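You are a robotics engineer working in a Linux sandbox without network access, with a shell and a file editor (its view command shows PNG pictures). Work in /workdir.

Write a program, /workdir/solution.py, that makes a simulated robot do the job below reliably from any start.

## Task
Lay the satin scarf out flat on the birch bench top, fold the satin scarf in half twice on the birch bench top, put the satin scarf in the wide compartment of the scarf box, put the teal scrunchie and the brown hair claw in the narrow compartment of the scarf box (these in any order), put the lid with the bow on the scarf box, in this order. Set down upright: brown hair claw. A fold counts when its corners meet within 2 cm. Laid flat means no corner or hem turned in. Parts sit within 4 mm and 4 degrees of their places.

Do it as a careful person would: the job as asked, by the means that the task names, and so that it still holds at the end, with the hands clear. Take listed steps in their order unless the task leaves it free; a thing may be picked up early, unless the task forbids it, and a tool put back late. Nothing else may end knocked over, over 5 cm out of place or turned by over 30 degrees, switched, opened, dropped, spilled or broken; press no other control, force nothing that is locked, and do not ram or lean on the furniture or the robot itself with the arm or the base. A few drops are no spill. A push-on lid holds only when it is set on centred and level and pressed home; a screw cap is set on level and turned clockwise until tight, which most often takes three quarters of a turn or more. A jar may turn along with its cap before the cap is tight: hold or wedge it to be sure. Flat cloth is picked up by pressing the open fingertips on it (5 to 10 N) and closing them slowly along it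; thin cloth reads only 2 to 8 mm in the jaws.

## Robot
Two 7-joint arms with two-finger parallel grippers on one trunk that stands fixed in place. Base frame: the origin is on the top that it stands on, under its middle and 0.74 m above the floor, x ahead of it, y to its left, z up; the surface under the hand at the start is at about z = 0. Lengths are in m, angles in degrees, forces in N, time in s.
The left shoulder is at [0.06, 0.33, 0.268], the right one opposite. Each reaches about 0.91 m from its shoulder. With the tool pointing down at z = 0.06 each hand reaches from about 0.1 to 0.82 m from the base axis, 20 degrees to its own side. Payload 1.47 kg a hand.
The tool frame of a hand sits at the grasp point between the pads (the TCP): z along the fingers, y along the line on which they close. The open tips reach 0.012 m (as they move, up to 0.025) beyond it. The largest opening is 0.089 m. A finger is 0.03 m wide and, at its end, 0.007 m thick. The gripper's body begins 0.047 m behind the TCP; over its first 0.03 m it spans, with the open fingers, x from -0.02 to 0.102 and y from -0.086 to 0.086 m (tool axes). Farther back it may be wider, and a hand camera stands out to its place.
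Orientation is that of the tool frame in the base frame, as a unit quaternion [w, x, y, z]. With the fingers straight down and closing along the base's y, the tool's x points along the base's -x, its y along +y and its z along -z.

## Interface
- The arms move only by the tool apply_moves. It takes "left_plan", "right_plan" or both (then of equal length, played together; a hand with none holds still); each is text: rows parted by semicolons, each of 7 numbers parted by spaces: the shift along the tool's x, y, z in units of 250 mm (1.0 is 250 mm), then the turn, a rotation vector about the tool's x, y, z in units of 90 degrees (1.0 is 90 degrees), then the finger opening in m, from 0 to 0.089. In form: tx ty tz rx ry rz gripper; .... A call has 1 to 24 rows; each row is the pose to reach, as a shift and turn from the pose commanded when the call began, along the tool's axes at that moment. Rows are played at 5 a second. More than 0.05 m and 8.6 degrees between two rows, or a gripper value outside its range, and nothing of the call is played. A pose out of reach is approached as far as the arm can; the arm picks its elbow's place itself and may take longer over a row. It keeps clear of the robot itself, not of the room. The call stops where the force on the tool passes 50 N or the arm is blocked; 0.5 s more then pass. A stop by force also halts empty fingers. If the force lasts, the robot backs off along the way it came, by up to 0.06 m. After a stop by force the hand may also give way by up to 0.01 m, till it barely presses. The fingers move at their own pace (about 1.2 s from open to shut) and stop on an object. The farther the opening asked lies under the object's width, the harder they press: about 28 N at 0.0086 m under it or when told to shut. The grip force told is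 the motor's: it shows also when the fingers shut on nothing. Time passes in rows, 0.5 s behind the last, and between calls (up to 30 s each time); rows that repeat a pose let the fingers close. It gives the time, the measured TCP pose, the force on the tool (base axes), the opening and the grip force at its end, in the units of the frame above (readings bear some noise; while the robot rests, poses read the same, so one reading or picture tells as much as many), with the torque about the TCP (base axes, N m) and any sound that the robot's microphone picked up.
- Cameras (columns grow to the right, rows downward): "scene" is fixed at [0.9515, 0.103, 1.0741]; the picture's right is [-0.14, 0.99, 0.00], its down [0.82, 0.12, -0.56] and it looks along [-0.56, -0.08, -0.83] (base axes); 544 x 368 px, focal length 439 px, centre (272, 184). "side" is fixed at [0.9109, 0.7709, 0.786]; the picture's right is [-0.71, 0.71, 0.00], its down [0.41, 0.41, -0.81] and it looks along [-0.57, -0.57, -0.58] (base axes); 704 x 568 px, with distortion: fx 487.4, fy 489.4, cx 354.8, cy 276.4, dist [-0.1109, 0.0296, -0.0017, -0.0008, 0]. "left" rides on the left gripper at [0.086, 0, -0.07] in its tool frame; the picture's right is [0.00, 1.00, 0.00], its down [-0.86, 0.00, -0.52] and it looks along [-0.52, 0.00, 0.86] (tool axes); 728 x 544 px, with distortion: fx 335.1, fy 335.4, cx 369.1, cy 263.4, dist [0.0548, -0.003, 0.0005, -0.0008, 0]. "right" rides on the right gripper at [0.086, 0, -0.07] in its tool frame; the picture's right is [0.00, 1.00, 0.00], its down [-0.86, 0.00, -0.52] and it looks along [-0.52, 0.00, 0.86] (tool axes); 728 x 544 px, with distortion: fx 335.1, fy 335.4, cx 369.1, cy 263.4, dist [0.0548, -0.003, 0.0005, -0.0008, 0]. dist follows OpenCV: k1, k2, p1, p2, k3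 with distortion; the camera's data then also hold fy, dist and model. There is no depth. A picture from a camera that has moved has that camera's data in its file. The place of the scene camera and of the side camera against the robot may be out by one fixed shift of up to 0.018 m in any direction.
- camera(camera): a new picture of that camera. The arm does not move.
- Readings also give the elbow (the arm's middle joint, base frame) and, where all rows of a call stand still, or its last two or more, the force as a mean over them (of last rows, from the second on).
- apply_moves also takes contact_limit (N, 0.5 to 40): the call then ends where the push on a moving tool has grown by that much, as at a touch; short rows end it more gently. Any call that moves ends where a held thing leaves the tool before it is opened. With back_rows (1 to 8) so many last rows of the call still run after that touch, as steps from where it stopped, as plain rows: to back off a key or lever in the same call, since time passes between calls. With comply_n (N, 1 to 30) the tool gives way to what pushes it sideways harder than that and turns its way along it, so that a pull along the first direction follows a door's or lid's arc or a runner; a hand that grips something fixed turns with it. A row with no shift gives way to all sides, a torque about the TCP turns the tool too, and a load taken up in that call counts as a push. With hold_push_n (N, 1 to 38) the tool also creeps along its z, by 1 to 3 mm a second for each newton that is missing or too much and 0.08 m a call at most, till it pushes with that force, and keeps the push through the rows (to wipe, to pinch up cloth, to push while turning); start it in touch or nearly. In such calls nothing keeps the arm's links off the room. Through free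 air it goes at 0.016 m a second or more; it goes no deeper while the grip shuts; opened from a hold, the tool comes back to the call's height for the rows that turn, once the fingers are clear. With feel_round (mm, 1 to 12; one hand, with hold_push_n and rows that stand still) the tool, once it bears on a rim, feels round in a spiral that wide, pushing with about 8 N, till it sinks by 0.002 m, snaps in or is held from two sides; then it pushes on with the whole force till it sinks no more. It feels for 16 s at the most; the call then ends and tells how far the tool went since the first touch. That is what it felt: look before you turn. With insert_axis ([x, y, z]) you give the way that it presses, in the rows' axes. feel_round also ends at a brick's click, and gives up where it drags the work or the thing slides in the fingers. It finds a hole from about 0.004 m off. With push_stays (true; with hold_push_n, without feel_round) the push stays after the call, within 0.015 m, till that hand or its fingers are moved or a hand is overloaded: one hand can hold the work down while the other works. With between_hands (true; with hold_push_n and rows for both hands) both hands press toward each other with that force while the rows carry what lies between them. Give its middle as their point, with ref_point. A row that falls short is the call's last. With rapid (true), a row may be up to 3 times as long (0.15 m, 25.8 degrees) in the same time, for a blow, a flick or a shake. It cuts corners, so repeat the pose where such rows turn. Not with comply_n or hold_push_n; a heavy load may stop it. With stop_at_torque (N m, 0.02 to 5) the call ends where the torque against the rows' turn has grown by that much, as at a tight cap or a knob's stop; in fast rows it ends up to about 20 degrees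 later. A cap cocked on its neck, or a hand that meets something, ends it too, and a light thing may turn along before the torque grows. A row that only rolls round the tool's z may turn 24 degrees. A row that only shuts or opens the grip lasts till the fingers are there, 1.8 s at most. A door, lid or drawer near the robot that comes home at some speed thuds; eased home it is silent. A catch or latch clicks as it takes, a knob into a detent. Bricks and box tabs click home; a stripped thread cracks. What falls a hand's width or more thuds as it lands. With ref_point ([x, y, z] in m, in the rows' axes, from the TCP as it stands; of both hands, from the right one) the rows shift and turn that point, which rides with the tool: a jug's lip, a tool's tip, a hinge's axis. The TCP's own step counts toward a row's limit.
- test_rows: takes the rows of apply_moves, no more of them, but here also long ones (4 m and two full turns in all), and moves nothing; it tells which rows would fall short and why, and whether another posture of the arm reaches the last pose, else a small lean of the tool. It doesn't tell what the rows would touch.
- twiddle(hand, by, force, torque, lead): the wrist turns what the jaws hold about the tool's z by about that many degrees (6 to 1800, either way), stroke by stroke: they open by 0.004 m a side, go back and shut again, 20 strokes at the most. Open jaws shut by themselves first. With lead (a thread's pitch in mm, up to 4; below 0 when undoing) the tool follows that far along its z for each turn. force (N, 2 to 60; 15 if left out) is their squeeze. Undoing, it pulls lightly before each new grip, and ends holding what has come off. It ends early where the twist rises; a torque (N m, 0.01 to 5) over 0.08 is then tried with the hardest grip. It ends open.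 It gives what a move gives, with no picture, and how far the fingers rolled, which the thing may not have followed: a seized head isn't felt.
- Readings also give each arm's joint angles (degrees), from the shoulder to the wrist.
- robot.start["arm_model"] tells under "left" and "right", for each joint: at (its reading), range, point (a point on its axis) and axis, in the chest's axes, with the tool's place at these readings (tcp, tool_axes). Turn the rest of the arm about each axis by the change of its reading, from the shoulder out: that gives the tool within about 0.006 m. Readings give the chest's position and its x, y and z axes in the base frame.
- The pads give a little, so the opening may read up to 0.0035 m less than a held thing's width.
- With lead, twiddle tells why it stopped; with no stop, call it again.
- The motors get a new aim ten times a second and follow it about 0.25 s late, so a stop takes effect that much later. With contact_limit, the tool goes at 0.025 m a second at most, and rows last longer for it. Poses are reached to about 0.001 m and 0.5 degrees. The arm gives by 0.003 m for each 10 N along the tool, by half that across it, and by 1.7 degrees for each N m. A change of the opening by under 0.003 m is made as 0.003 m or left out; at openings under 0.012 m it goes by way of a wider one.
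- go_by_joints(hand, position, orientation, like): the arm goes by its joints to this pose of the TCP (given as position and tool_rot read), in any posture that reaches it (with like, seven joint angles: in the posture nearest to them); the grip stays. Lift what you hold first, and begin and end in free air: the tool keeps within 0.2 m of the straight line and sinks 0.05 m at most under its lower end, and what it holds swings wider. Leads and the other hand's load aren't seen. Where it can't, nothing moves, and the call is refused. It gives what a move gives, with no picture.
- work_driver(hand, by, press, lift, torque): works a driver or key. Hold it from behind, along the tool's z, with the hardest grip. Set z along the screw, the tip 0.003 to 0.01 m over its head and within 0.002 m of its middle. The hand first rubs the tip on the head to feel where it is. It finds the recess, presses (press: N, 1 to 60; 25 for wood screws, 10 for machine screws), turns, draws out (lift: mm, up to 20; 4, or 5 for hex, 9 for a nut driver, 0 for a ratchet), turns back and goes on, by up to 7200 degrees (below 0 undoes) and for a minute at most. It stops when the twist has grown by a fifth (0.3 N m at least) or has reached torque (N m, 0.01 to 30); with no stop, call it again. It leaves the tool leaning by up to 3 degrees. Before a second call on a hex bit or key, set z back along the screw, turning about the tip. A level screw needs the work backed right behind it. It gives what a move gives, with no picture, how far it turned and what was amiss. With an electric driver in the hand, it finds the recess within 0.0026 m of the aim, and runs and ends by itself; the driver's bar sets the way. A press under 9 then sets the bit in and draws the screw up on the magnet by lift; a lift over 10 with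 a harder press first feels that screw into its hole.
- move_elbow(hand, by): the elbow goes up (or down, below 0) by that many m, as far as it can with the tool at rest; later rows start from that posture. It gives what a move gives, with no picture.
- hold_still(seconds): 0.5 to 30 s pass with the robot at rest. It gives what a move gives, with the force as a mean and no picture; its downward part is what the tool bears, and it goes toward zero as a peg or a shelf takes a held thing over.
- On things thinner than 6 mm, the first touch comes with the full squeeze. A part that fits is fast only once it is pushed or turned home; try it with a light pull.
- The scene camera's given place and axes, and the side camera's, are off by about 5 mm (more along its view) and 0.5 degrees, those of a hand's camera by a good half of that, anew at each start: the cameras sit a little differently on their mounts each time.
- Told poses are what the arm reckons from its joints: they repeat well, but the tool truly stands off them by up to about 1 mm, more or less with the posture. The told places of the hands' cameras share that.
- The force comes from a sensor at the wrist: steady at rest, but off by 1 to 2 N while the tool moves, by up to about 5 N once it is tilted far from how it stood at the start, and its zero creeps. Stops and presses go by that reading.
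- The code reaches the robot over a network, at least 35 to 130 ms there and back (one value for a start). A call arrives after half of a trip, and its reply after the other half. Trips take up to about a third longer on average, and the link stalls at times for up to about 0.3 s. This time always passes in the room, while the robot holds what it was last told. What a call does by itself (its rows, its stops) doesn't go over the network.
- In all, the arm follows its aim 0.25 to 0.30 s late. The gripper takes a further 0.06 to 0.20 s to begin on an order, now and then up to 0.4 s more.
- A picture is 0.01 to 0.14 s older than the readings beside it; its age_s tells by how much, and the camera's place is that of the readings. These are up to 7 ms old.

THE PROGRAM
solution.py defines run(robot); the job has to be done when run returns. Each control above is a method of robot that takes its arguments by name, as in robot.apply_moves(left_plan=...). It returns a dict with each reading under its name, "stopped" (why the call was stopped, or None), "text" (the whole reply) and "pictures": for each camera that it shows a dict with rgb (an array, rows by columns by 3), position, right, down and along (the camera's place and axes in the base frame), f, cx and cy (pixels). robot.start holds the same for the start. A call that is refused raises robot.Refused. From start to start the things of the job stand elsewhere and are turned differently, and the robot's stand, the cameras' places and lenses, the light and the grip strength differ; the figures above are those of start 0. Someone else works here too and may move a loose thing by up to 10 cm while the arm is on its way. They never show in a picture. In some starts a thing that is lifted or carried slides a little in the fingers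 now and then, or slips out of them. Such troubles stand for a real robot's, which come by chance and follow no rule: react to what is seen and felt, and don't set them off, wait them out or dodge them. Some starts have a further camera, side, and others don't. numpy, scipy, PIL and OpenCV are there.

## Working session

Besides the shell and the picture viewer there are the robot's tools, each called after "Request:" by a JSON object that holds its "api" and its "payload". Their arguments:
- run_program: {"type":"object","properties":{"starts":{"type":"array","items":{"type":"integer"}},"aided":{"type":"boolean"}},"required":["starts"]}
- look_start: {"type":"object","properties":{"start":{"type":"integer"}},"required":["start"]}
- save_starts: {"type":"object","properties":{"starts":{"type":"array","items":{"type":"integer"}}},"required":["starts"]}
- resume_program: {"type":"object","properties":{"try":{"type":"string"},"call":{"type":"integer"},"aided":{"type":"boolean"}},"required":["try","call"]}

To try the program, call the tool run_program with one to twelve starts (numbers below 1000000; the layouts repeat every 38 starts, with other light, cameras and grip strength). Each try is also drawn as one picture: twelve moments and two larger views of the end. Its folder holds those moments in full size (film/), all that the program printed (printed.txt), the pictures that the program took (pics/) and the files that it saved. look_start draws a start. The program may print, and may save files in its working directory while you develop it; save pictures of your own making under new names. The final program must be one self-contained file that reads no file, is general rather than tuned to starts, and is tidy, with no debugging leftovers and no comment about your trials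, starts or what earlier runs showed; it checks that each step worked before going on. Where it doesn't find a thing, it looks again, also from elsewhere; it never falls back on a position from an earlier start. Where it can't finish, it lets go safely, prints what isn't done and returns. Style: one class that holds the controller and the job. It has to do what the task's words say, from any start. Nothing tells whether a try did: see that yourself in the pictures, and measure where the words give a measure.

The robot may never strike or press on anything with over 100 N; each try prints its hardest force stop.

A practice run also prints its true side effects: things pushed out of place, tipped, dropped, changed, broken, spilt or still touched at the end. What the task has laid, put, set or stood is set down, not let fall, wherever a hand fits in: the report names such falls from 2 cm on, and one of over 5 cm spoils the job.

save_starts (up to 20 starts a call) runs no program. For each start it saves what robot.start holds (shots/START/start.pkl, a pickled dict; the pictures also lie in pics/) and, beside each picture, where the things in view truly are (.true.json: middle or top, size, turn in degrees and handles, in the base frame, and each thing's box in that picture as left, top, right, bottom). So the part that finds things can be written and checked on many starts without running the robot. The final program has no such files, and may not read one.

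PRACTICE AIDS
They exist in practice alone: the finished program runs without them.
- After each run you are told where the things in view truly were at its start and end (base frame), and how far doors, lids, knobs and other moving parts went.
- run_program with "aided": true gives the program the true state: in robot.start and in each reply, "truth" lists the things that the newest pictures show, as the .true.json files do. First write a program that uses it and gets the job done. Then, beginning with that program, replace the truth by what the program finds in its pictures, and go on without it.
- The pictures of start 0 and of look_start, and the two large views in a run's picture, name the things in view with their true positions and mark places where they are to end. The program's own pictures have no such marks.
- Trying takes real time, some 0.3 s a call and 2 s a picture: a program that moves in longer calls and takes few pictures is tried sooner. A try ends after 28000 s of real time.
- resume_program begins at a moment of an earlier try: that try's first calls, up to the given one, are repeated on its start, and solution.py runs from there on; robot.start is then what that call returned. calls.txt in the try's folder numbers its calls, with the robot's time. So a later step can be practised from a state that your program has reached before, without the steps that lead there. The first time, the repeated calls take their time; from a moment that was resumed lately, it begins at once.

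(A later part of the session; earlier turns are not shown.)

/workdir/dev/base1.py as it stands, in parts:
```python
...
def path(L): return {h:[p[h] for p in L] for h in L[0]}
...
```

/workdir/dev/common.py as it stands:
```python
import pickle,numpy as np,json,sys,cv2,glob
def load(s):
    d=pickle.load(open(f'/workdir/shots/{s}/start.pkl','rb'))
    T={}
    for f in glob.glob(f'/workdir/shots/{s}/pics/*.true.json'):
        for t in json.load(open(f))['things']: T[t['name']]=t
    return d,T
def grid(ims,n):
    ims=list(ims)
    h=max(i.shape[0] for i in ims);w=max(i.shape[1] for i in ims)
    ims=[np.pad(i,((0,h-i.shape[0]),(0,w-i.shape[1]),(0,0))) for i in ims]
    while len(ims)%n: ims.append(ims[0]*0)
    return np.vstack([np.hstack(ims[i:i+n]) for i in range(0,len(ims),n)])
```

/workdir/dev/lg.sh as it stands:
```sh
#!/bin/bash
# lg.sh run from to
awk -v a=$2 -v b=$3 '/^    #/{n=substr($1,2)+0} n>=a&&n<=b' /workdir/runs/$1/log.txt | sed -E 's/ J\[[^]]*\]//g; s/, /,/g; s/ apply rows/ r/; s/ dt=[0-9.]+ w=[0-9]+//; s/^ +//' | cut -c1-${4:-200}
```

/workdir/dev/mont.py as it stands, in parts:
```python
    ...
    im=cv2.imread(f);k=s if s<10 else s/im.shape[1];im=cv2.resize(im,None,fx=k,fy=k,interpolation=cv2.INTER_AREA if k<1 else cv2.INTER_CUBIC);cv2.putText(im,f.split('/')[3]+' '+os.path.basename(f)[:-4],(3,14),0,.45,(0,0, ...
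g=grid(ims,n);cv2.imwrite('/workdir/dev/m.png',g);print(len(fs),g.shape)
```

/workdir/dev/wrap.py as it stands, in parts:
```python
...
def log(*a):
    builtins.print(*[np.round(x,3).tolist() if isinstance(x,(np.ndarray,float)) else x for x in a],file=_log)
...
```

Request:
{"api": "run_program", "payload": {"starts": [3,10,18,19,27,28,32,35,15,9,11,6], "aided": true}}

```text
start 3: the program ran to its end; ended at 232 s after 80 calls; force stops 0; side effects: none; picture: runs/008_start3/film.png
truly, at the start (base frame, m): satin scarf middle [0.363, -0.017, 0.021], its own corners [[0.391, -0.078, 0.0], [0.435, 0.042, 0.0], [0.256, 0.061, 0.001], [0.25, -0.114, 0.0]], 29% lying open; birch bench top top [0.238, -0.03, 0.0], turned 90.0 degrees; wide compartment of the scarf box top [0.46, 0.335, 0.004], turned 90.0 degrees; teal scrunchie middle [0.241, 0.27, 0.014], its own corners [[0.251, 0.296, 0.015], [0.213, 0.275, 0.013], [0.24, 0.241, 0.013], [0.269, 0.277, 0.014]], 71% lying open; narrow compartment of the scarf box top [0.603, 0.335, 0.004], turned 90.0 degrees; brown hair claw middle [0.18, 0.212, 0.019], turned -129.0 degrees; scarf box middle [0.497, 0.335, 0.021], turned 90.0 degrees; scarf box lid middle [0.477, -0.421, 0.021], turned -85.0 degrees; small dish middle [0.21, 0.241, 0.005], turned -137.0 degrees
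truly, at the end (base frame, m): satin scarf middle [0.409, -0.055, 0.005], its own corners [[0.396, -0.179, 0.0], [0.432, -0.171, 0.001], [0.506, -0.13, 0.0], [0.478, -0.153, 0.003]], 31% lying open; birch bench top top [0.238, -0.03, 0.0], turned 90.0 degrees; wide compartment of the scarf box top [0.46, 0.335, 0.004], turned 90.0 degrees; teal scrunchie middle [0.241, 0.27, 0.014], its own corners [[0.251, 0.296, 0.015], [0.213, 0.275, 0.013], [0.24, 0.241, 0.013], [0.269, 0.277, 0.014]], 71% lying open; narrow compartment of the scarf box top [0.603, 0.335, 0.004], turned 90.0 degrees; brown hair claw middle [0.18, 0.212, 0.019], turned -129.0 degrees; scarf box middle [0.497, 0.335, 0.021], turned 90.0 degrees; scarf box lid middle [0.48, -0.6, 0.021], turned -90.0 degrees; small dish middle [0.21, 0.241, 0.005], turned -137.0 degrees

start 10: the program ran to its end; ended at 286 s after 101 calls; force stops 0; side effects: none; picture: runs/008_start10/film.png
truly, at the start (base frame, m): satin scarf middle [0.338, -0.074, 0.018], its own corners [[0.413, -0.152, 0.0], [0.434, 0.006, 0.001], [0.229, -0.042, 0.0], [0.281, -0.208, 0.0]], 36% lying open; birch bench top top [0.238, -0.03, 0.0], turned 90.0 degrees; wide compartment of the scarf box top [0.454, 0.218, 0.004], turned 91.0 degrees; teal scrunchie middle [0.253, 0.177, 0.014], its own corners [[0.28, 0.173, 0.015], [0.252, 0.206, 0.013], [0.225, 0.172, 0.013], [0.266, 0.151, 0.014]], 70% lying open; narrow compartment of the scarf box top [0.597, 0.22, 0.004], turned 91.0 degrees; brown hair claw middle [0.183, 0.225, 0.019], turned 153.0 degrees; scarf box middle [0.491, 0.218, 0.021], turned 91.0 degrees; scarf box lid middle [0.478, -0.446, 0.021], turned -84.0 degrees; red scrunchie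 middle [0.24, -0.464, 0.014], its own corners [[0.263, -0.48, 0.014], [0.26, -0.444, 0.013], [0.216, -0.446, 0.013], [0.217, -0.48, 0.014]], 71% lying open; pink hair claw middle [0.24, -0.546, 0.019], turned 90.0 degrees; order tray middle [0.195, -0.505, 0.006], turned 90.0 degrees
truly, at the end (base frame, m): satin scarf middle [0.391, -0.152, 0.001], its own corners [[0.572, 0.015, 0.004], [0.559, -0.337, 0.002], [0.215, -0.314, 0.0], [0.223, 0.03, 0.0]], 99% lying open; birch bench top top [0.238, -0.03, 0.0], turned 90.0 degrees; wide compartment of the scarf box top [0.454, 0.218, 0.004], turned 91.0 degrees; teal scrunchie middle [0.253, 0.177, 0.014], its own corners [[0.28, 0.173, 0.015], [0.252, 0.206, 0.013], [0.225, 0.172, 0.013], [0.266, 0.151, 0.014]], 70% lying open; narrow compartment of the scarf box top [0.597, 0.22, 0.004], turned 91.0 degrees; brown hair claw middle [0.183, 0.225, 0.019], turned 153.0 degrees; scarf box middle [0.491, 0.218, 0.021], turned 91.0 degrees; scarf box lid middle [0.48, -0.6, 0.021], turned -90.0 degrees; red scrunchie middle [0.24, -0.464, 0.014], its own corners [[0.263, -0.48, 0.014], [0.26, -0.444, 0.013], [0.216, -0.446, 0.013], [0.217, -0.48, 0.014]], 71% lying open; pink hair claw middle [0.24, -0.546, 0.019], turned 90.0 degrees; order tray middle [0.195, -0.505, 0.006], turned 90.0 degrees; ribbon reel middle [0.15, -0.464, 0.015], turned 90.0 degrees; hair pin tin middle [0.15, -0.546, 0.014], turned 90.0 degrees; small dish middle [0.218, 0.201, 0.005], turned 145.0 degrees
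crash

start 18: the program ran to its end; ended at 172 s after 64 calls; force stops 0; side effects: none; picture: runs/008_start18/film.png
truly, at the start (base frame, m): satin scarf middle [0.357, 0.028, 0.021], its own corners [[0.419, -0.055, 0.0], [0.436, 0.082, 0.0], [0.275, 0.072, 0.0], [0.185, -0.021, 0.004]], 27% lying open; birch bench top top [0.238, -0.03, 0.0], turned 90.0 degrees; wide compartment of the scarf box top [0.512, 0.232, 0.004], turned -94.0 degrees; teal scrunchie middle [0.208, 0.261, 0.014], its own corners [[0.186, 0.278, 0.015], [0.195, 0.235, 0.013], [0.235, 0.252, 0.013], [0.209, 0.29, 0.014]], 72% lying open; narrow compartment of the scarf box top [0.368, 0.242, 0.004], turned -94.0 degrees; brown hair claw middle [0.246, 0.186, 0.019], turned -56.0 degrees; scarf box middle [0.475, 0.235, 0.021], turned -94.0 degrees; scarf box lid middle [0.47, -0.458, 0.021], turned -158.0 degrees; small dish middle [0.227, 0.223, 0.005], turned -64.0 degrees
truly, at the end (base frame, m): satin scarf middle [0.535, 0.235, 0.012], its own corners [[0.584, 0.319, 0.007], [0.584, 0.312, 0.006], [0.61, 0.309, 0.057], [0.622, 0.314, 0.048]], 25% lying open; birch bench top top [0.238, -0.03, 0.0], turned 90.0 degrees; wide compartment of the scarf box top [0.512, 0.232, 0.004], turned -94.0 degrees; teal scrunchie middle [0.208, 0.261, 0.014], its own corners [[0.186, 0.278, 0.015], [0.195, 0.235, 0.013], [0.235, 0.252, 0.013], [0.209, 0.29, 0.014]], 72% lying open; narrow compartment of the scarf box top [0.368, 0.242, 0.004], turned -94.0 degrees; brown hair claw middle [0.246, 0.186, 0.019], turned -56.0 degrees; scarf box middle [0.475, 0.235, 0.021], turned -94.0 degrees; scarf box lid middle [0.48, -0.6, 0.021], turned -90.0 degrees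; red scrunchie middle [0.24, -0.464, 0.014], its own corners [[0.263, -0.48, 0.014], [0.26, -0.444, 0.013], [0.216, -0.446, 0.013], [0.217, -0.48, 0.014]], 71% lying open; pink hair claw middle [0.24, -0.546, 0.019], turned 90.0 degrees; order tray middle [0.195, -0.505, 0.006], turned 90.0 degrees; ribbon reel middle [0.15, -0.464, 0.015], turned 90.0 degrees; hair pin tin middle [0.15, -0.546, 0.014], turned 90.0 degrees; small dish middle [0.227, 0.223, 0.005], turned -64.0 degrees

start 19: the program ran to its end; ended at 203 s after 80 calls; force stops 0; side effects: none; picture: runs/008_start19/film.png
truly, at the start (base frame, m): satin scarf middle [0.321, -0.002, 0.017], its own corners [[0.407, -0.091, 0.002], [0.422, 0.046, 0.0], [0.202, 0.047, 0.0], [0.212, -0.162, 0.0]], 44% lying open; birch bench top top [0.238, -0.03, 0.0], turned 90.0 degrees; wide compartment of the scarf box top [0.525, 0.305, 0.004], turned -178.0 degrees; teal scrunchie middle [0.203, 0.326, 0.014], its own corners [[0.184, 0.346, 0.015], [0.185, 0.302, 0.013], [0.228, 0.312, 0.013], [0.208, 0.354, 0.014]], 73% lying open; narrow compartment of the scarf box top [0.52, 0.449, 0.004], turned -178.0 degrees; brown hair claw middle [0.228, 0.245, 0.019], turned -65.0 degrees; scarf box middle [0.524, 0.342, 0.021], turned -178.0 degrees; scarf box lid middle [0.482, -0.437, 0.021], turned -169.0 degrees; small dish middle [0.215, 0.285, 0.005], turned -73.0 degrees
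truly, at the end (base frame, m): satin scarf middle [0.504, 0.321, 0.025], its own corners [[0.603, 0.361, 0.005], [0.611, 0.366, 0.005], [0.396, 0.286, 0.0], [0.512, 0.248, 0.004]], 24% lying open; birch bench top top [0.238, -0.03, 0.0], turned 90.0 degrees; wide compartment of the scarf box top [0.525, 0.305, 0.004], turned -178.0 degrees; teal scrunchie middle [0.203, 0.326, 0.014], its own corners [[0.184, 0.346, 0.015], [0.185, 0.302, 0.013], [0.228, 0.312, 0.013], [0.208, 0.354, 0.014]], 73% lying open; narrow compartment of the scarf box top [0.52, 0.449, 0.004], turned -178.0 degrees; brown hair claw middle [0.228, 0.245, 0.019], turned -65.0 degrees; scarf box middle [0.524, 0.342, 0.021], turned -178.0 degrees; scarf box lid middle [0.479, -0.599, 0.021], turned -90.0 degrees; red scrunchie middle [0.24, -0.464, 0.014], its own corners [[0.263, -0.48, 0.014], [0.26, -0.444, 0.013], [0.216, -0.446, 0.013], [0.217, -0.48, 0.014]], 71% lying open; pink hair claw middle [0.24, -0.546, 0.019], turned 90.0 degrees; order tray middle [0.195, -0.505, 0.006], turned 90.0 degrees; ribbon reel middle [0.15, -0.464, 0.015], turned 90.0 degrees; hair pin tin middle [0.15, -0.546, 0.014], turned 90.0 degrees; small dish middle [0.215, 0.285, 0.005], turned -73.0 degrees

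start 27: the program ran to its end; ended at 242 s after 83 calls; force stops 0; side effects: none; picture: runs/008_start27/film.png
truly, at the start (base frame, m): satin scarf middle [0.367, -0.106, 0.017], its own corners [[0.437, -0.137, 0.0], [0.477, -0.033, 0.0], [0.238, -0.069, 0.0], [0.257, -0.214, 0.0]], 40% lying open; birch bench top top [0.238, -0.03, 0.0], turned 90.0 degrees; wide compartment of the scarf box top [0.435, 0.28, 0.004], turned 98.0 degrees; teal scrunchie middle [0.198, 0.23, 0.014], its own corners [[0.201, 0.202, 0.015], [0.226, 0.238, 0.013], [0.186, 0.255, 0.013], [0.177, 0.21, 0.014]], 72% lying open; narrow compartment of the scarf box top [0.577, 0.299, 0.004], turned 98.0 degrees; brown hair claw middle [0.226, 0.309, 0.019], turned 78.0 degrees; scarf box middle [0.472, 0.285, 0.021], turned 98.0 degrees; scarf box lid middle [0.476, -0.423, 0.021], turned -16.0 degrees; small dish middle [0.212, 0.27, 0.005], turned 70.0 degrees
truly, at the end (base frame, m): satin scarf middle [0.423, -0.103, 0.001], its own corners [[0.59, -0.272, 0.008], [0.593, 0.072, 0.001], [0.249, 0.068, 0.006], [0.249, -0.278, 0.001]], 96% lying open; birch bench top top [0.238, -0.03, 0.0], turned 90.0 degrees; wide compartment of the scarf box top [0.435, 0.28, 0.004], turned 98.0 degrees; teal scrunchie middle [0.198, 0.23, 0.014], its own corners [[0.201, 0.202, 0.015], [0.226, 0.238, 0.013], [0.186, 0.255, 0.013], [0.177, 0.21, 0.014]], 72% lying open; narrow compartment of the scarf box top [0.577, 0.299, 0.004], turned 98.0 degrees; brown hair claw middle [0.226, 0.309, 0.019], turned 78.0 degrees; scarf box middle [0.472, 0.285, 0.021], turned 98.0 degrees; scarf box lid middle [0.48, -0.601, 0.021], turned -90.0 degrees; red scrunchie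 middle [0.24, -0.464, 0.014], its own corners [[0.263, -0.48, 0.014], [0.26, -0.444, 0.013], [0.216, -0.446, 0.013], [0.217, -0.48, 0.014]], 71% lying open; pink hair claw middle [0.24, -0.546, 0.019], turned 90.0 degrees; order tray middle [0.195, -0.505, 0.006], turned 90.0 degrees; ribbon reel middle [0.15, -0.464, 0.015], turned 90.0 degrees; hair pin tin middle [0.15, -0.546, 0.014], turned 90.0 degrees

start 28: the program ran to its end; ended at 275 s after 98 calls; force stops 0; side effects: none; picture: runs/008_start28/film.png
truly, at the start (base frame, m): satin scarf middle [0.391, 0.024, 0.02], its own corners [[0.419, -0.065, 0.0], [0.495, 0.056, 0.001], [0.32, 0.15, 0.003], [0.21, -0.007, 0.0]], 31% lying open; birch bench top top [0.238, -0.03, 0.0], turned 90.0 degrees; wide compartment of the scarf box top [0.443, 0.262, 0.004], turned 82.0 degrees; teal scrunchie middle [0.239, 0.146, 0.014], its own corners [[0.262, 0.13, 0.015], [0.25, 0.172, 0.013], [0.211, 0.153, 0.013], [0.24, 0.117, 0.014]], 73% lying open; narrow compartment of the scarf box top [0.585, 0.242, 0.004], turned 82.0 degrees; brown hair claw middle [0.196, 0.218, 0.019], turned 129.0 degrees; scarf box middle [0.48, 0.257, 0.021], turned 82.0 degrees; scarf box lid middle [0.469, -0.45, 0.021], turned -175.0 degrees; red scrunchie middle [0.24, -0.464, 0.014], its own corners [[0.263, -0.48, 0.014], [0.26, -0.444, 0.013], [0.216, -0.446, 0.013], [0.217, -0.48, 0.014]], 71% lying open; pink hair claw middle [0.24, -0.546, 0.019], turned 90.0 degrees; order tray middle [0.195, -0.505, 0.006], turned 90.0 degrees; ribbon reel middle [0.15, -0.464, 0.015], turned 90.0 degrees; hair pin tin middle [0.15, -0.546, 0.014], turned 90.0 degrees; small dish middle [0.217, 0.182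, 0.005], turned 121.0 degrees
truly, at the end (base frame, m): satin scarf middle [0.413, -0.105, 0.001], its own corners [[0.594, 0.053, 0.001], [0.251, 0.08, 0.0], [0.23, -0.265, 0.007], [0.575, -0.291, 0.002]], 98% lying open; birch bench top top [0.238, -0.03, 0.0], turned 90.0 degrees; wide compartment of the scarf box top [0.443, 0.262, 0.004], turned 82.0 degrees; teal scrunchie middle [0.239, 0.146, 0.014], its own corners [[0.262, 0.13, 0.015], [0.25, 0.172, 0.013], [0.211, 0.153, 0.013], [0.24, 0.117, 0.014]], 73% lying open; narrow compartment of the scarf box top [0.585, 0.242, 0.004], turned 82.0 degrees; brown hair claw middle [0.196, 0.218, 0.019], turned 129.0 degrees; scarf box middle [0.48, 0.257, 0.021], turned 82.0 degrees; scarf box lid middle [0.48, -0.6, 0.021], turned -91.0 degrees; red scrunchie middle [0.24, -0.464, 0.014], its own corners [[0.263, -0.48, 0.014], [0.26, -0.444, 0.013], [0.216, -0.446, 0.013], [0.217, -0.48, 0.014]], 71% lying open; small dish middle [0.217, 0.182, 0.005], turned 121.0 degrees; pink hair claw middle [0.24, -0.546, 0.019], turned 90.0 degrees; order tray middle [0.195, -0.505, 0.006], turned 90.0 degrees
crash

start 32: the program ran to its end; ended at 181 s after 63 calls; force stops 0; side effects: none; picture: runs/008_start32/film.png
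truly, at the start (base frame, m): satin scarf middle [0.397, 0.012, 0.021], its own corners [[0.437, -0.054, 0.0], [0.471, 0.065, 0.0], [0.323, 0.058, 0.0], [0.255, -0.093, 0.0]], 30% lying open; birch bench top top [0.238, -0.03, 0.0], turned 90.0 degrees; wide compartment of the scarf box top [0.451, 0.233, 0.004], turned 91.0 degrees; teal scrunchie middle [0.236, 0.232, 0.014], its own corners [[0.236, 0.204, 0.015], [0.264, 0.238, 0.013], [0.227, 0.259, 0.013], [0.213, 0.215, 0.014]], 72% lying open; narrow compartment of the scarf box top [0.595, 0.235, 0.004], turned 91.0 degrees; brown hair claw middle [0.272, 0.308, 0.019], turned 72.0 degrees; scarf box middle [0.488, 0.234, 0.021], turned 91.0 degrees; scarf box lid middle [0.48, -0.419, 0.021], turned -30.0 degrees; small dish middle [0.254, 0.27, 0.005], turned 64.0 degrees
truly, at the end (base frame, m): satin scarf middle [0.462, 0.214, 0.013], its own corners [[0.555, 0.276, 0.017], [0.556, 0.267, 0.033], [0.496, 0.329, 0.009], [0.56, 0.236, 0.045]], 26% lying open; birch bench top top [0.238, -0.03, 0.0], turned 90.0 degrees; wide compartment of the scarf box top [0.451, 0.233, 0.004], turned 91.0 degrees; teal scrunchie middle [0.236, 0.232, 0.014], its own corners [[0.236, 0.204, 0.015], [0.264, 0.238, 0.013], [0.227, 0.259, 0.013], [0.213, 0.215, 0.014]], 72% lying open; narrow compartment of the scarf box top [0.595, 0.235, 0.004], turned 91.0 degrees; brown hair claw middle [0.272, 0.308, 0.019], turned 72.0 degrees; scarf box middle [0.488, 0.234, 0.021], turned 91.0 degrees; scarf box lid middle [0.479, -0.6, 0.021], turned -90.0 degrees; red scrunchie middle [0.24, -0.464, 0.014], its own corners [[0.263, -0.48, 0.014], [0.26, -0.444, 0.013], [0.216, -0.446, 0.013], [0.217, -0.48, 0.014]],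 71% lying open; pink hair claw middle [0.24, -0.546, 0.019], turned 90.0 degrees; order tray middle [0.195, -0.505, 0.006], turned 90.0 degrees; ribbon reel middle [0.15, -0.464, 0.015], turned 90.0 degrees; hair pin tin middle [0.15, -0.546, 0.014], turned 90.0 degrees; small dish middle [0.254, 0.27, 0.005], turned 64.0 degrees

start 35: the program ran to its end; ended at 224 s after 83 calls; force stops 0; side effects: none; picture: runs/008_start35/film.png
truly, at the start (base frame, m): satin scarf middle [0.375, -0.026, 0.018], its own corners [[0.445, -0.121, 0.0], [0.43, 0.035, 0.0], [0.278, 0.025, 0.0], [0.301, -0.148, 0.0]], 38% lying open; birch bench top top [0.238, -0.03, 0.0], turned 90.0 degrees; wide compartment of the scarf box top [0.448, 0.266, 0.004], turned 96.0 degrees; teal scrunchie middle [0.227, 0.164, 0.014], its own corners [[0.244, 0.142, 0.015], [0.247, 0.186, 0.013], [0.204, 0.18, 0.013], [0.219, 0.136, 0.014]], 73% lying open; narrow compartment of the scarf box top [0.591, 0.282, 0.004], turned 96.0 degrees; brown hair claw middle [0.212, 0.247, 0.019], turned 109.0 degrees; scarf box middle [0.485, 0.27, 0.021], turned 96.0 degrees; scarf box lid middle [0.483, -0.401, 0.021], turned 0.0 degrees; small dish middle [0.22, 0.206, 0.005], turned 101.0 degrees
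truly, at the end (base frame, m): satin scarf middle [0.402, -0.09, 0.005], its own corners [[0.519, -0.165, 0.002], [0.514, -0.043, 0.002], [0.503, -0.034, 0.001], [0.507, -0.154, 0.0]], 32% lying open; birch bench top top [0.238, -0.03, 0.0], turned 90.0 degrees; wide compartment of the scarf box top [0.448, 0.266, 0.004], turned 96.0 degrees; teal scrunchie middle [0.227, 0.164, 0.014], its own corners [[0.244, 0.142, 0.015], [0.247, 0.186, 0.013], [0.204, 0.18, 0.013], [0.219, 0.136, 0.014]], 73% lying open; narrow compartment of the scarf box top [0.591, 0.282, 0.004], turned 96.0 degrees; brown hair claw middle [0.212, 0.247, 0.019], turned 109.0 degrees; scarf box middle [0.485, 0.27, 0.021], turned 96.0 degrees; scarf box lid middle [0.48, -0.6, 0.021], turned -90.0 degrees; red scrunchie middle [0.24, -0.464, 0.014], its own corners [[0.263, -0.48, 0.014], [0.26, -0.444, 0.013], [0.216, -0.447, 0.013], [0.217, -0.48, 0.014]], 71% lying open; pink hair claw middle [0.24, -0.546, 0.019], turned 90.0 degrees; order tray middle [0.195, -0.505, 0.006], turned 90.0 degrees; ribbon reel middle [0.15, -0.464, 0.015], turned 90.0 degrees; hair pin tin middle [0.15, -0.546, 0.014], turned 90.0 degrees

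start 15: the program ran to its end; ended at 301 s after 106 calls; force stops 0; side effects: none; picture: runs/008_start15/film.png
truly, at the start (base frame, m): satin scarf middle [0.432, -0.074, 0.019], its own corners [[0.488, -0.088, 0.0], [0.487, 0.016, 0.001], [0.311, -0.068, 0.0], [0.426, -0.213, 0.0]], 36% lying open; birch bench top top [0.238, -0.03, 0.0], turned 90.0 degrees; wide compartment of the scarf box top [0.446, 0.242, 0.004], turned 91.0 degrees; teal scrunchie middle [0.236, 0.225, 0.014], its own corners [[0.225, 0.251, 0.015], [0.211, 0.209, 0.013], [0.254, 0.203, 0.013], [0.251, 0.249, 0.014]], 73% lying open; narrow compartment of the scarf box top [0.59, 0.244, 0.004], turned 91.0 degrees; brown hair claw middle [0.229, 0.141, 0.019], turned -87.0 degrees; scarf box middle [0.483, 0.243, 0.021], turned 91.0 degrees; scarf box lid middle [0.469, -0.389, 0.021], turned 85.0 degrees; small dish middle [0.232, 0.183, 0.005], turned -95.0 degrees
truly, at the end (base frame, m): satin scarf middle [0.392, -0.133, 0.001], its own corners [[0.212, -0.289, 0.003], [0.555, -0.32, 0.0], [0.572, 0.026, 0.0], [0.233, 0.049, 0.0]], 97% lying open; birch bench top top [0.238, -0.03, 0.0], turned 90.0 degrees; wide compartment of the scarf box top [0.446, 0.242, 0.004], turned 91.0 degrees; teal scrunchie middle [0.236, 0.225, 0.014], its own corners [[0.225, 0.251, 0.015], [0.211, 0.209, 0.013], [0.254, 0.203, 0.013], [0.251, 0.249, 0.014]], 73% lying open; narrow compartment of the scarf box top [0.59, 0.244, 0.004], turned 91.0 degrees; brown hair claw middle [0.229, 0.141, 0.019], turned -87.0 degrees; scarf box middle [0.483, 0.243, 0.021], turned 91.0 degrees; scarf box lid middle [0.48, -0.6, 0.021], turned 90.0 degrees; small dish middle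 [0.232, 0.183, 0.005], turned -95.0 degrees; red scrunchie middle [0.24, -0.464, 0.014], its own corners [[0.263, -0.48, 0.014], [0.26, -0.444, 0.013], [0.216, -0.447, 0.013], [0.217, -0.48, 0.014]], 71% lying open; ribbon reel middle [0.15, -0.464, 0.015], turned 90.0 degrees; order tray middle [0.195, -0.505, 0.006], turned 90.0 degrees; pink hair claw middle [0.24, -0.546, 0.019], turned 90.0 degrees; hair pin tin middle [0.15, -0.546, 0.014], turned 90.0 degrees
truly, parts that move: teal postal box right front ear turns from 90 (shut) to 0 (open) degrees: -0 at the start, -0 to -0 on the way, -0 at the end; teal postal box inner wall turns from 90 (shut) to 0 (open) degrees: 0 at the start, 0 to 0 on the way, 0 at the end; teal postal box front wall turns from 90 (shut) to 0 (open) degrees: -0 at the start, -0 to -0 on the way, -0 at the end; teal postal box right side turns from 90 (shut) to 0 (open) degrees: 0 at the start, 0 to 0 on the way, 0 at the end
crash

start 9: the program ran to its end; ended at 115 s after 42 calls; force stops 0; side effects: none; picture: runs/008_start9/film.png
truly, at the start (base frame, m): satin scarf middle [0.381, -0.076, 0.019], its own corners [[0.419, -0.139, 0.0], [0.445, 0.002, 0.0], [0.285, 0.046, 0.004], [0.313, -0.186, 0.0]], 30% lying open; birch bench top top [0.238, -0.03, 0.0], turned 90.0 degrees; wide compartment of the scarf box top [0.443, 0.296, 0.004], turned 80.0 degrees; teal scrunchie middle [0.222, 0.204, 0.014], its own corners [[0.225, 0.176, 0.015], [0.25, 0.212, 0.013], [0.21, 0.23, 0.013], [0.201, 0.184, 0.014]], 71% lying open; narrow compartment of the scarf box top [0.585, 0.271, 0.004], turned 80.0 degrees; brown hair claw middle [0.251, 0.283, 0.019], turned 78.0 degrees; scarf box middle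 [0.48, 0.29, 0.021], turned 80.0 degrees; scarf box lid middle [0.488, -0.352, 0.021], turned 13.0 degrees; small dish middle [0.237, 0.244, 0.005], turned 70.0 degrees
truly, at the end (base frame, m): satin scarf middle [0.378, -0.103, 0.001], its own corners [[0.572, 0.052, 0.004], [0.223, 0.082, 0.002], [0.191, -0.246, 0.015], [0.533, -0.296, 0.0]], 96% lying open; birch bench top top [0.238, -0.03, 0.0], turned 90.0 degrees; wide compartment of the scarf box top [0.443, 0.296, 0.004], turned 80.0 degrees; teal scrunchie middle [0.222, 0.204, 0.014], its own corners [[0.225, 0.176, 0.015], [0.25, 0.212, 0.013], [0.21, 0.23, 0.013], [0.201, 0.184, 0.014]], 71% lying open; narrow compartment of the scarf box top [0.585, 0.271, 0.004], turned 80.0 degrees; brown hair claw middle [0.251, 0.283, 0.019], turned 78.0 degrees; scarf box middle [0.48, 0.29, 0.021], turned 80.0 degrees; scarf box lid middle [0.48, -0.599, 0.021], turned 90.0 degrees; red scrunchie middle [0.24, -0.464, 0.014], its own corners [[0.263, -0.48, 0.014], [0.26, -0.444, 0.013], [0.216, -0.447, 0.013], [0.217, -0.48, 0.014]], 71% lying open; pink hair claw middle [0.24, -0.546, 0.019], turned 90.0 degrees; order tray middle [0.195, -0.505, 0.006], turned 90.0 degrees; ribbon reel middle [0.15, -0.464, 0.015], turned 90.0 degrees; hair pin tin middle [0.15, -0.546, 0.014], turned 90.0 degrees

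start 11: the program ran to its end; ended at 155 s after 55 calls; force stops 0; side effects: none; picture: runs/008_start11/film.png
truly, at the start (base frame, m): satin scarf middle [0.315, -0.034, 0.018], its own corners [[0.351, -0.116, 0.0], [0.41, 0.004, 0.0], [0.243, 0.04, 0.0], [0.183, -0.134, 0.0]], 32% lying open; birch bench top top [0.238, -0.03, 0.0], turned 90.0 degrees; wide compartment of the scarf box top [0.534, 0.393, 0.004], turned 6.0 degrees; teal scrunchie middle [0.275, 0.151, 0.014], its own corners [[0.287, 0.125, 0.015], [0.299, 0.167, 0.013], [0.256, 0.171, 0.013], [0.261, 0.125, 0.014]], 71% lying open; narrow compartment of the scarf box top [0.548, 0.25, 0.004], turned 6.0 degrees; brown hair claw middle [0.278, 0.235, 0.019], turned 96.0 degrees; scarf box middle [0.537, 0.356, 0.021], turned 6.0 degrees; scarf box lid middle [0.49, -0.434, 0.021], turned -12.0 degrees; small dish middle [0.276, 0.193, 0.005], turned 88.0 degrees
truly, at the end (base frame, m): satin scarf middle [0.411, -0.026, 0.004], its own corners [[0.289, -0.022, 0.0], [0.348, 0.051, 0.0], [0.332, 0.067, 0.002], [0.285, -0.01, 0.002]], 31% lying open; birch bench top top [0.238, -0.03, 0.0], turned 90.0 degrees; wide compartment of the scarf box top [0.534, 0.393, 0.004], turned 6.0 degrees; teal scrunchie middle [0.263, 0.164, 0.014], its own corners [[0.272, 0.137, 0.015], [0.288, 0.178, 0.013], [0.245, 0.186, 0.013], [0.247, 0.139, 0.014]], 73% lying open; narrow compartment of the scarf box top [0.548, 0.25, 0.004], turned 6.0 degrees; brown hair claw middle [0.271, 0.248, 0.019], turned 93.0 degrees; scarf box middle [0.537, 0.356, 0.021], turned 6.0 degrees; scarf box lid middle [0.48, -0.599, 0.021], turned -90.0 degrees; red scrunchie middle [0.24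, -0.464, 0.014], its own corners [[0.263, -0.48, 0.014], [0.26, -0.444, 0.013], [0.216, -0.447, 0.013], [0.217, -0.48, 0.014]], 71% lying open; pink hair claw middle [0.24, -0.546, 0.019], turned 90.0 degrees; order tray middle [0.195, -0.505, 0.006], turned 90.0 degrees; ribbon reel middle [0.15, -0.464, 0.015], turned 90.0 degrees; hair pin tin middle [0.15, -0.546, 0.014], turned 90.0 degrees

start 6: the program ran to its end; ended at 307 s after 104 calls; force stops 0; side effects: none; picture: runs/008_start6/film.png
truly, at the start (base frame, m): satin scarf middle [0.382, -0.043, 0.02], its own corners [[0.418, -0.114, 0.0], [0.442, 0.025, 0.0], [0.327, 0.11, 0.004], [0.228, -0.104, 0.0]], 32% lying open; birch bench top top [0.238, -0.03, 0.0], turned 90.0 degrees; wide compartment of the scarf box top [0.451, 0.248, 0.004], turned 94.0 degrees; teal scrunchie middle [0.216, 0.157, 0.014], its own corners [[0.22, 0.129, 0.015], [0.244, 0.166, 0.013], [0.203, 0.182, 0.013], [0.196, 0.136, 0.014]], 72% lying open; narrow compartment of the scarf box top [0.594, 0.257, 0.004], turned 94.0 degrees; brown hair claw middle [0.241, 0.237, 0.019], turned 81.0 degrees; scarf box middle [0.488, 0.251, 0.021], turned 94.0 degrees; scarf box lid middle [0.474, -0.387, 0.021], turned -174.0 degrees; small dish middle [0.229, 0.197, 0.005], turned 73.0 degrees
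truly, at the end (base frame, m): satin scarf middle [0.375, -0.114, 0.001], its own corners [[0.208, 0.052, 0.003], [0.204, -0.287, 0.002], [0.546, -0.279, 0.003], [0.543, 0.063, 0.003]], 95% lying open; birch bench top top [0.238, -0.03, 0.0], turned 90.0 degrees; wide compartment of the scarf box top [0.451, 0.248, 0.004], turned 94.0 degrees; teal scrunchie middle [0.216, 0.157, 0.014], its own corners [[0.22, 0.129, 0.015], [0.244, 0.166, 0.013], [0.203, 0.182, 0.013], [0.196, 0.136, 0.014]], 72% lying open; narrow compartment of the scarf box top [0.594, 0.257, 0.004], turned 94.0 degrees; brown hair claw middle [0.241, 0.237, 0.019], turned 81.0 degrees; scarf box middle [0.488, 0.251, 0.021], turned 94.0 degrees; scarf box lid middle [0.481, -0.6, 0.021], turned -90.0 degrees; small dish middle [0.229, 0.197, 0.005], turned 73.0 degrees; red scrunchie middle [0.24, -0.464, 0.014], its own corners [[0.263, -0.48, 0.014], [0.26, -0.444, 0.013], [0.216, -0.446, 0.013], [0.217, -0.48, 0.014]], 71% lying open; ribbon reel middle [0.15, -0.464, 0.015], turned 90.0 degrees; order tray middle [0.195, -0.505, 0.006], turned 90.0 degrees; pink hair claw middle [0.24, -0.546, 0.019], turned 90.0 degrees; hair pin tin middle [0.15, -0.546, 0.014], turned 90.0 degrees
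crash
```

```bash
cd /workdir; cat > dev/sm.sh <<'E'
#!/bin/bash
for d in /workdir/runs/$1*; do echo -n "== $(basename $d)"; grep -E '^(TWO|TAUT|flat\?|FLAT|V[123]|ERR|HELD|END|> put_cloth)|left the tool|blocked|other arm|reach' $d/log.txt | sed -E 's/flat\? ([0-9.]+).*/@A\1/; s/.*stopped in row ([0-9]+) \((.).*left the tool.*/LOST\2/; s/.*out of reach.*/REACH/; s/> put_cloth_down/PUT/; s/TWO //; s/^V/@V/; s/ Lay\(.*//; s/0\.([0-9])/.\1/g' | tr '\n' ' ' | sed 's/@/\n /g; s/, /,/g'; echo; done
E
chmod +x dev/sm.sh; dev/sm.sh 008; dev/lg.sh 008_start9 31 42 150
```

```text
== 008_start10
 A.357 0 84 (5.0,3,.104) (.9,0,.041) HELD 2.3/5 3.2/9 TAUT .247 
 A.795 180 -21 (.1,1,.002) (.0,2,.006) HELD 1.6/28 2.0/28 
 A.989 0 2 (.6,3,.003) (.8,0,.004) HELD 2.3/3 2.0/11 
 A.976 180 95 (2.6,0,.004) (.8,1,.002) HELD 1.3/1 2.0/4 PUT #56 
 A.423 0 -32 (.7,1,.034) (3.8,3,.095) HELD 1.4/23 2.0/4 
 A.691 180 21 (.4,3,.003) (1.1,2,.002) HELD 2.0/4 1.6/28 
 A1.009 FLAT t= 264.4 
 V1 (.046,.02,0) REACH REACH REACH REACH END t=286 wall=1315 
== 008_start11
 A.334 180 -91 (1.3,3,.004) (.6,0,.058) HELD 2.0/9 2.7/9 TAUT .249 
 A.849 180 95 (.0,2,.004) (.5,3,.005) HELD 2.5/6 2.0/24 
 A1.014 FLAT t= 101.3 
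 V1 (.036,.028,15) HELD 2.0/24 2.0/24 ERR1 [.007,.353,.007,.348,.35,.352] sides [.177,.352,.177,.364] .515 HELD 2.0/5 3.5/6 ERR2 [.094,.023,.09,.013,.099,.088] sides [.213,.177,.182,.177] .313 END t=155 wall=965 
== 008_start15
 A.35 0 35 (.6,3,.001) (7.8,1,.064) HELD 1.5/24 2.5/24 TAUT .283 
 A.488 180 -52 (6.8,2,.086) (.9,3,.009) HELD 2.8/4 1.9/8 TAUT .204 
 A.825 0 80 (1.5,3,.006) (.6,0,.006) HELD 1.9/24 1.9/6 
 A.971 180 95 (.7,0,.005) (1.2,1,.01) HELD 1.9/4 1.9/24 
 A.987 0 -1 (1.2,2,.005) (.4,3,.006) HELD 8.1/22 1.9/24 
 A.99 180 0 (2.5,0,.008) (1.0,1,.003) HELD 2.5/10 1.9/4 
 A.992 180 82 (.2,3,.005) (3.6,0,.003) HELD 1.9/6 1.9/6 END t=301 wall=1375 
== 008_start18
 A.28 180 -85 (4.6,3,.002) (.3,0,.044) HELD 2.7/8 2.4/6 TAUT .218 PUT #13 
 A.457 180 10 (.0,2,.001) (.5,1,.005) HELD 1.7/28 2.0/29 
 A.986 FLAT t= 87.0 
 V1 (.036,.028,0) HELD 2.0/3 2.0/6 ERR1 [.006,.347,.004,.35,.349,.347] sides [.175,.359,.176,.35] .506 HELD 3.1/5 2.0/23 ERR2 [.007,.008,.008,.012,.005,.012] sides [.177,.178,.173,.172] .253 
 V3 A2 2.102 HELD 2.4/28 2.4/12 ERR3 [.007,.057,.016,.056,.057,.057] END t=172 wall=1125 
== 008_start19
 A.44 180 -5 (3.5,2,.066) (.7,3,.007) HELD 2.2/3 1.9/21 TAUT .221 PUT #13 
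 A.493 180 -63 (3.1,0,.126) (1.0,3,.007) HELD 2.2/2 2.2/8 TAUT .289 
 A.704 0 -17 (.3,0,.004) (1.0,1,.005) HELD 1.5/21 1.9/4 
 A.986 FLAT t= 122.7 
 V1 (.046,.028,0) HELD 1.9/21 1.9/4 ERR1 [.35,.007,.35,.006,.35,.35] sides [.357,.17,.35,.172] .503 HELD 3.3/21 4.8/4 ERR2 [.02,.005,.004,.02,.019,.009] sides [.169,.182,.179,.178] .259 
 V3 A1 .092 HELD 1.5/21 ERR3 [.009,.229,.122,.145,.22,.154] END t=203 wall=1154 
== 008_start27
 A.397 180 95 (3.2,1,.007) (2.2,2,.052) HELD 2.6/3 2.3/7 TAUT .238 
 A.655 0 -15 (.3,3,.006) (.8,0,.006) HELD 1.7/28 2.0/10 
 A.974 180 1 (.9,1,.005) (.1,2,.006) HELD 1.7/28 2.3/2 
 A.976 180 -83 (1.6,2,.007) (.3,3,.008) HELD 2.0/5 2.0/10 
 A.976 0 -2 (1.1,0,.006) (.3,1,.004) HELD 2.0/7 2.0/4 
 A.974 FLAT t= 22.2 
 V1 (.036,.02,0) HELD .0/0 2.0/4 PUT #80 ERR1 [.344,.344,.346,.341,.482,.491] sides [.341,.345,.339,.342] .971 END t=242 wall=1112 
== 008_start28
 A.301 180 37 (.4,2,.004) (2.6,3,.005) HELD 2.0/28 2.0/11 TAUT .271 
 A.969 0 -3 (.0,0,.002) (.2,1,.001) HELD 2.0/8 2.0/28 
 A.982 180 86 (1.5,1,.002) (2.5,2,.004) HELD 2.0/8 1.2/6 LOSTr PUT #43 
 A.39 180 60 (1.4,1,.004) (4.4,2,.056) HELD 2.0/9 3.2/4 TAUT .238 PUT #56 
 A.508 180 61 (2.0,1,.043) (6.6,2,.071) HELD 2.0/9 2.0/3 
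 A.935 0 6 (.0,3,.003) (1.2,0,.002) LOSTl HELD 2.0/9 2.0/10 
 A.975 0 3 (.3,3,.004) (.9,0,.005) HELD 2.0/10 2.0/11 END t=275 wall=1333 
== 008_start3
 A.3 0 88 (4.2,3,.056) (1.5,0,.06) HELD 2.4/6 3.6/9 TAUT .231 
 A.723 180 -21 (.5,1,.001) (8.2,2,.079) HELD 1.9/28 1.9/4 TAUT .241 
 A.975 180 -86 (.3,2,.003) (.3,3,.004) HELD 1.6/28 1.9/4 
 A.985 180 -91 (.5,3,.005) (.0,0,.004) HELD 1.9/5 2.4/2 
 A.982 FLAT t= 17.9 
 V1 (.036,.02,0) HELD 1.9/8 1.9/28 ERR1 [.345,.004,.349,.01,.343,.35] sides [.173,.345,.17,.355] .491 HELD 1.9/28 3.2/7 ERR2 [.037,.085,.036,.086,.12,.049] sides [.18,.18,.196,.171] .305 END t=232 wall=1286 
== 008_start32
 A.302 180 14 (4.5,2,.058) (3.0,3,.005) HELD 1.9/3 2.9/10 TAUT .135 
 A.709 180 -86 (.1,3,.003) (.1,0,.002) HELD 1.9/4 1.9/9 
 A.987 FLAT t= 9.9 
 V1 (.036,.028,15) HELD 1.9/5 1.6/28 ERR1 [.344,.007,.342,.007,.34,.346] sides [.175,.362,.175,.349] .507 HELD 2.9/6 2.9/2 ERR2 [.026,.016,.012,.047,.042,.021] sides [.194,.174,.171,.156] .269 
 V3 A2 2.607 HELD 2.9/28 1.9/28 ERR3 [.018,.09,.118,.049,.08,.033] END t=180 wall=1043 
== 008_start35
 A.381 180 -78 (8.6,2,.105) (.5,0,.046) HELD 9.2/24 3.5/5 TAUT .272 
 A.838 0 -20 (.3,1,.002) (.6,2,.005) HELD 1.9/11 1.9/28 
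 A.984 180 3 (.8,3,.006) (.0,0,.007) LOSTr HELD 1.6/28 1.9/28 
 A.979 0 2 (.6,1,.002) (2.6,2,.005) HELD 1.9/10 1.9/28 
 A.998 FLAT t= 166.1 
 V1 (.046,.028,15) HELD 1.9/27 1.9/8 ERR1 [.019,.346,.035,.348,.355,.34] sides [.184,.349,.173,.357] .527 HELD 1.9/28 3.2/3 ERR2 [.122,.014,.12,.016,.132,.111] sides [.181,.185,.17,.219] .314 END t=224 wall=1133 
== 008_start6
 A.321 180 27 (.0,2,.001) (2.5,3,.002) HELD 1.6/28 2.9/11 TAUT .165 
 A.772 0 2 (.1,0,.005) (.7,1,.005) HELD 2.1/8 2.1/28 
 A1.002 180 88 (2.0,1,.002) (1.5,2,.003) HELD 2.1/10 2.1/7 
 A.99 180 90 (1.3,0,.002) (.7,1,.001) HELD 2.1/11 2.1/3 
 A.987 0 -1 (1.4,2,.003) (1.3,3,.002) HELD 2.1/7 2.1/7 
 A.982 180 -3 (.9,0,.003) (.4,1,.003) HELD 2.1/28 2.1/28 
 A.988 180 0 (4.7,0,.005) (.4,1,.002) HELD 2.1/28 2.1/9 END t=306 wall=1356 
== 008_start9
 A.297 180 5 (.0,2,.003) (4.7,3,.066) HELD 2.0/28 2.0/28 TAUT .17 
 A.669 180 84 (.3,1,.003) (3.2,2,.004) HELD 2.0/10 2.0/28 
 A.987 FLAT t= 87.8 
 V1 (.046,.02,15) HELD .0/0 1.6/28 PUT #39 ERR1 [.35,.33,.346,.35,.484,.489] sides [.33,.345,.345,.347] .963 END t=114 wall=653 
#31 r 24  t=78 |l [0.628,0.058,0.414] F[-0.3,-0.9,0.6] gap 0.002/9.5 |r [0.631,-0.238,0.415] F[-0.4,0.3,-0.4] gap 0.002/28.0
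#32 r 18  t=83 |l [0.252,0.052,0.032] F[0.3,-0.4,-0.4] gap 0.002/9.7 |r [0.255,-0.234,0.033] F[0.1,-0.3,0.3] gap 0.002/27.8
#33 r 7  t=85 |l [0.238,0.07,0.118] F[0.1,-0.3,-0.5] gap 0.036/0.0 |r [0.24,-0.249,0.118] F[-0.2,-0.1,-0.3] gap 0.036/0.1
> look_at_scarf #33
#34 r 7 {'rapid': True} t=88 |l [0.406,0.49,0.194] F[-0.1,0.0,-0.2] gap 0.036/0.0 |r [0.415,-0.152,0.458] F[-0.1,-0.1,0.1] gap 0.088/0.1
pic 35 right [[0.565,0.056,0.004],[0.217,0.08,0.002],[0.195,-0.258,0.014],[0.537,-0.295,0.0]] 0.97 0.014
flat? 0.987 [0.347,0.341,0.345,0.353] [0.49,0.49]
FLAT t= 87.8
V1 (0.046,0.02,15)
next [1.466,1.466,1.466,1.537,1.585,1.525,1.466,1.466,1.466,1.537,1.585,1.525]
FOLD plan 1.656 Lay(end=array([ 0.435     ,-0.03091644]),ahead=array([0.5      ,0.8660254]),turn=np.float64(-25.6665200627219),hang=0.16,top=0.2,floor
#36 r 9 {'rapid': True} t=91 |l [0.228,-0.094,0.112] F[0.0,-0.3,-0.5] gap 0.046/0.1 |r [0.533,-0.119,0.111] F[-0.5,-0.1,0.4] gap 0.046/0.0
#37 r 3  t=93 |l [0.228,-0.092,0.03] F[0.0,-0.1,-0.2] gap 0.046/0.1 |r [0.534,-0.118,0.028] F[-0.2,-0.1,0.0] gap 0.046/0.1
#38 r 7 {'hold_push_n': 7} t=110 |l [0.23,-0.095,0.026] F[-0.5,-0.4,6.9] gap 0.0/0.3 |r [0.535,-0.117,0.025] F[0.9,-0.1,5.6] gap 0.0016/27.9
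#39 r 2  t=111 |l [0.229,-0.092,0.033] F[0.1,-0.4,-0.2] gap 0.0/0.0 |r [0.534,-0.118,0.033] F[-0.1,0.0,0.0] gap 0.0016/27.6
HELD 0.0/0 1.6/28
> put_cloth_down #39
#40 r 1  t=112 |l [0.229,-0.092,0.033] F[0.2,-0.3,-0.4] gap 0.0496/0.0 |r [0.534,-0.118,0.033] F[0.1,-0.4,0.0] gap 0.0496/0.0
> look_at_scarf #40
#41 r 7 {'rapid': True} t=114 |l [0.338,-0.093,0.458] F[-0.4,-0.2,-0.1] gap 0.0876/0.0 |r [0.403,-0.491,0.194] F[-0.5,-0.1,-0.3] gap 0.0496/0.0
pic 42 left [[0.572,0.052,0.004],[0.223,0.082,0.002],[0.191,-0.246,0.015],[0.533,-0.296,0.0]] 0.96 0.015
ERR1 [0.35,0.33,0.346,0.35,0.484,0.489] sides [0.33,0.345,0.345,0.347] 0.963
END t=114 wall=653
```

```bash
cd /workdir && python3 - <<'E'
import sys;sys.path.insert(0,'dev')
from common import *
import os
ims=[]
for s,n in((18,7),(19,5),(32,4),(11,2),(35,2)):
    for f in sorted(glob.glob(f'runs/008_start{s}/p*.png'))[-n:]:
        im=cv2.resize(cv2.imread(f),None,fx=.52,fy=.52,interpolation=cv2.INTER_AREA);cv2.putText(im,f[9:-4],(3,14),0,.45,(0,0,255),1);ims.append(im)
cv2.imwrite('dev/m.png',grid(ims,5))
E
dev/lg.sh 008_start18 42 58 170; grep -h hold_push runs/008_start18/log.txt | grep -oE 'dt=[0-9.]+ w=[0-9]+' | tr '\n' ' '
```

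```text
#42 r 5 {'rapid': True} t=117 |l [0.364,-0.082,0.457] F[0.2,-0.2,-0.2] gap 0.087/0.1 |r [0.405,-0.491,0.196] F[0.0,0.1,0.2] gap 0.036/0.2
pic 43 left [[0.569,-0.24,0.001],[0.563,-0.241,0.0],[0.39,0.06,0.002],[0.393,0.062,0.002]] 0.5 0.021
ERR1 [0.006,0.347,0.004,0.35,0.349,0.347] sides [0.175,0.359,0.176,0.35] 0.506
next [2.19,3.393,3.666,3.02,3.017,2.299,2.192,2.594,2.684,4.08,3.652,2.755]
FOLD plan 5.247 Lay(end=array([ 0.33937822,-0.09785161]),ahead=array([-0.8660254, 0.5      ]),turn=np.float64(30.01409581531206),hang=0.16,top=0.2,floor=0.003,lean=0)
#44 r 11 {'rapid': True} t=122 |l [0.46,-0.101,0.113] F[0.2,-0.2,0.0] gap 0.0405/0.0 |r [0.346,-0.168,0.111] F[0.0,0.2,0.3] gap 0.0401/0.0
#45 r 3  t=124 |l [0.46,-0.1,0.032] F[0.3,-0.2,0.0] gap 0.0405/0.2 |r [0.345,-0.167,0.031] F[0.1,0.0,0.2] gap 0.0401/0.1
#46 r 7 {'hold_push_n': 7} t=132 |l [0.46,-0.104,0.029] F[0.1,-0.1,7.5] gap 0.0024/23.2 |r [0.347,-0.167,0.026] F[-0.7,0.0,7.3] gap 0.0031/4.7
#47 r 2  t=133 |l [0.458,-0.102,0.036] F[0.3,-0.5,-0.2] gap 0.002/23.4 |r [0.345,-0.167,0.035] F[-0.3,0.1,-0.1] gap 0.0031/4.8
HELD 3.1/5 2.0/23
#48 r 14  t=137 |l [0.559,-0.148,0.223] F[0.4,-0.2,0.1] gap 0.002/23.3 |r [0.497,-0.266,0.224] F[-0.2,0.1,0.1] gap 0.0031/4.6
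#49 r 11  t=140 |l [0.372,-0.04,0.036] F[1.1,3.1,1.0] gap 0.002/23.6 |r [0.305,-0.155,0.036] F[-0.8,-3.6,0.2] gap 0.0031/4.8
pic 50 right [[0.525,-0.092,0.003],[0.52,-0.096,0.001],[0.522,-0.088,0.001],[0.516,-0.086,0.0]] 0.24 0.024
#51 r 7  t=142 |l [0.354,-0.03,0.12] F[2.0,4.6,1.2] gap 0.036/0.1 |r [0.286,-0.144,0.119] F[-2.0,-4.8,-1.0] gap 0.0364/0.0
> look_at_scarf #51
#52 r 8 {'rapid': True} t=145 |l [0.408,0.49,0.198] F[0.5,-0.1,-0.1] gap 0.036/0.1 |r [0.397,-0.193,0.458] F[0.2,0.2,-0.3] gap 0.0881/0.0
pic 53 right [[0.525,-0.09,0.003],[0.52,-0.095,0.001],[0.522,-0.087,0.001],[0.515,-0.084,0.0]] 0.26 0.02
ERR2 [0.007,0.008,0.008,0.012,0.005,0.012] sides [0.177,0.178,0.173,0.172] 0.253
V3 A2 2.102 Lay(end=array([0.46311936,0.23541807]),ahead=array([-0.99756405, 0.06975647]),turn=np.float64(25.376326643652845),hang=0.13,top=0.21000000000000002,floor=0.00
#54 r 11 {'rapid': True} t=149 |l [0.388,-0.046,0.113] F[0.5,-0.2,-0.2] gap 0.0439/0.0 |r [0.33,-0.158,0.111] F[-0.1,0.2,0.4] gap 0.0435/0.0
#55 r 3  t=150 |l [0.392,-0.047,0.032] F[0.6,-0.7,0.3] gap 0.0439/0.0 |r [0.329,-0.159,0.033] F[-0.2,0.0,0.0] gap 0.0435/0.1
#56 r 7 {'hold_push_n': 7} t=159 |l [0.393,-0.049,0.027] F[0.5,-0.2,6.5] gap 0.0024/12.3 |r [0.331,-0.157,0.026] F[-1.0,-0.4,8.7] gap 0.0024/27.8
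#57 r 2  t=160 |l [0.392,-0.047,0.035] F[0.4,-0.9,-0.1] gap 0.0024/11.7 |r [0.329,-0.158,0.037] F[-0.1,0.4,-0.2] gap 0.0024/27.6
HELD 2.4/28 2.4/12
pic 58 left [[0.506,-0.078,0.003],[0.501,-0.084,0.002],[0.517,-0.085,0.001],[0.511,-0.082,0.0]] 0.24 0.028
dt=8.1 w=111 dt=8.7 w=50 dt=4.5 w=31 dt=12.5 w=66 dt=8.3 w=73 dt=8.2 w=61 
```

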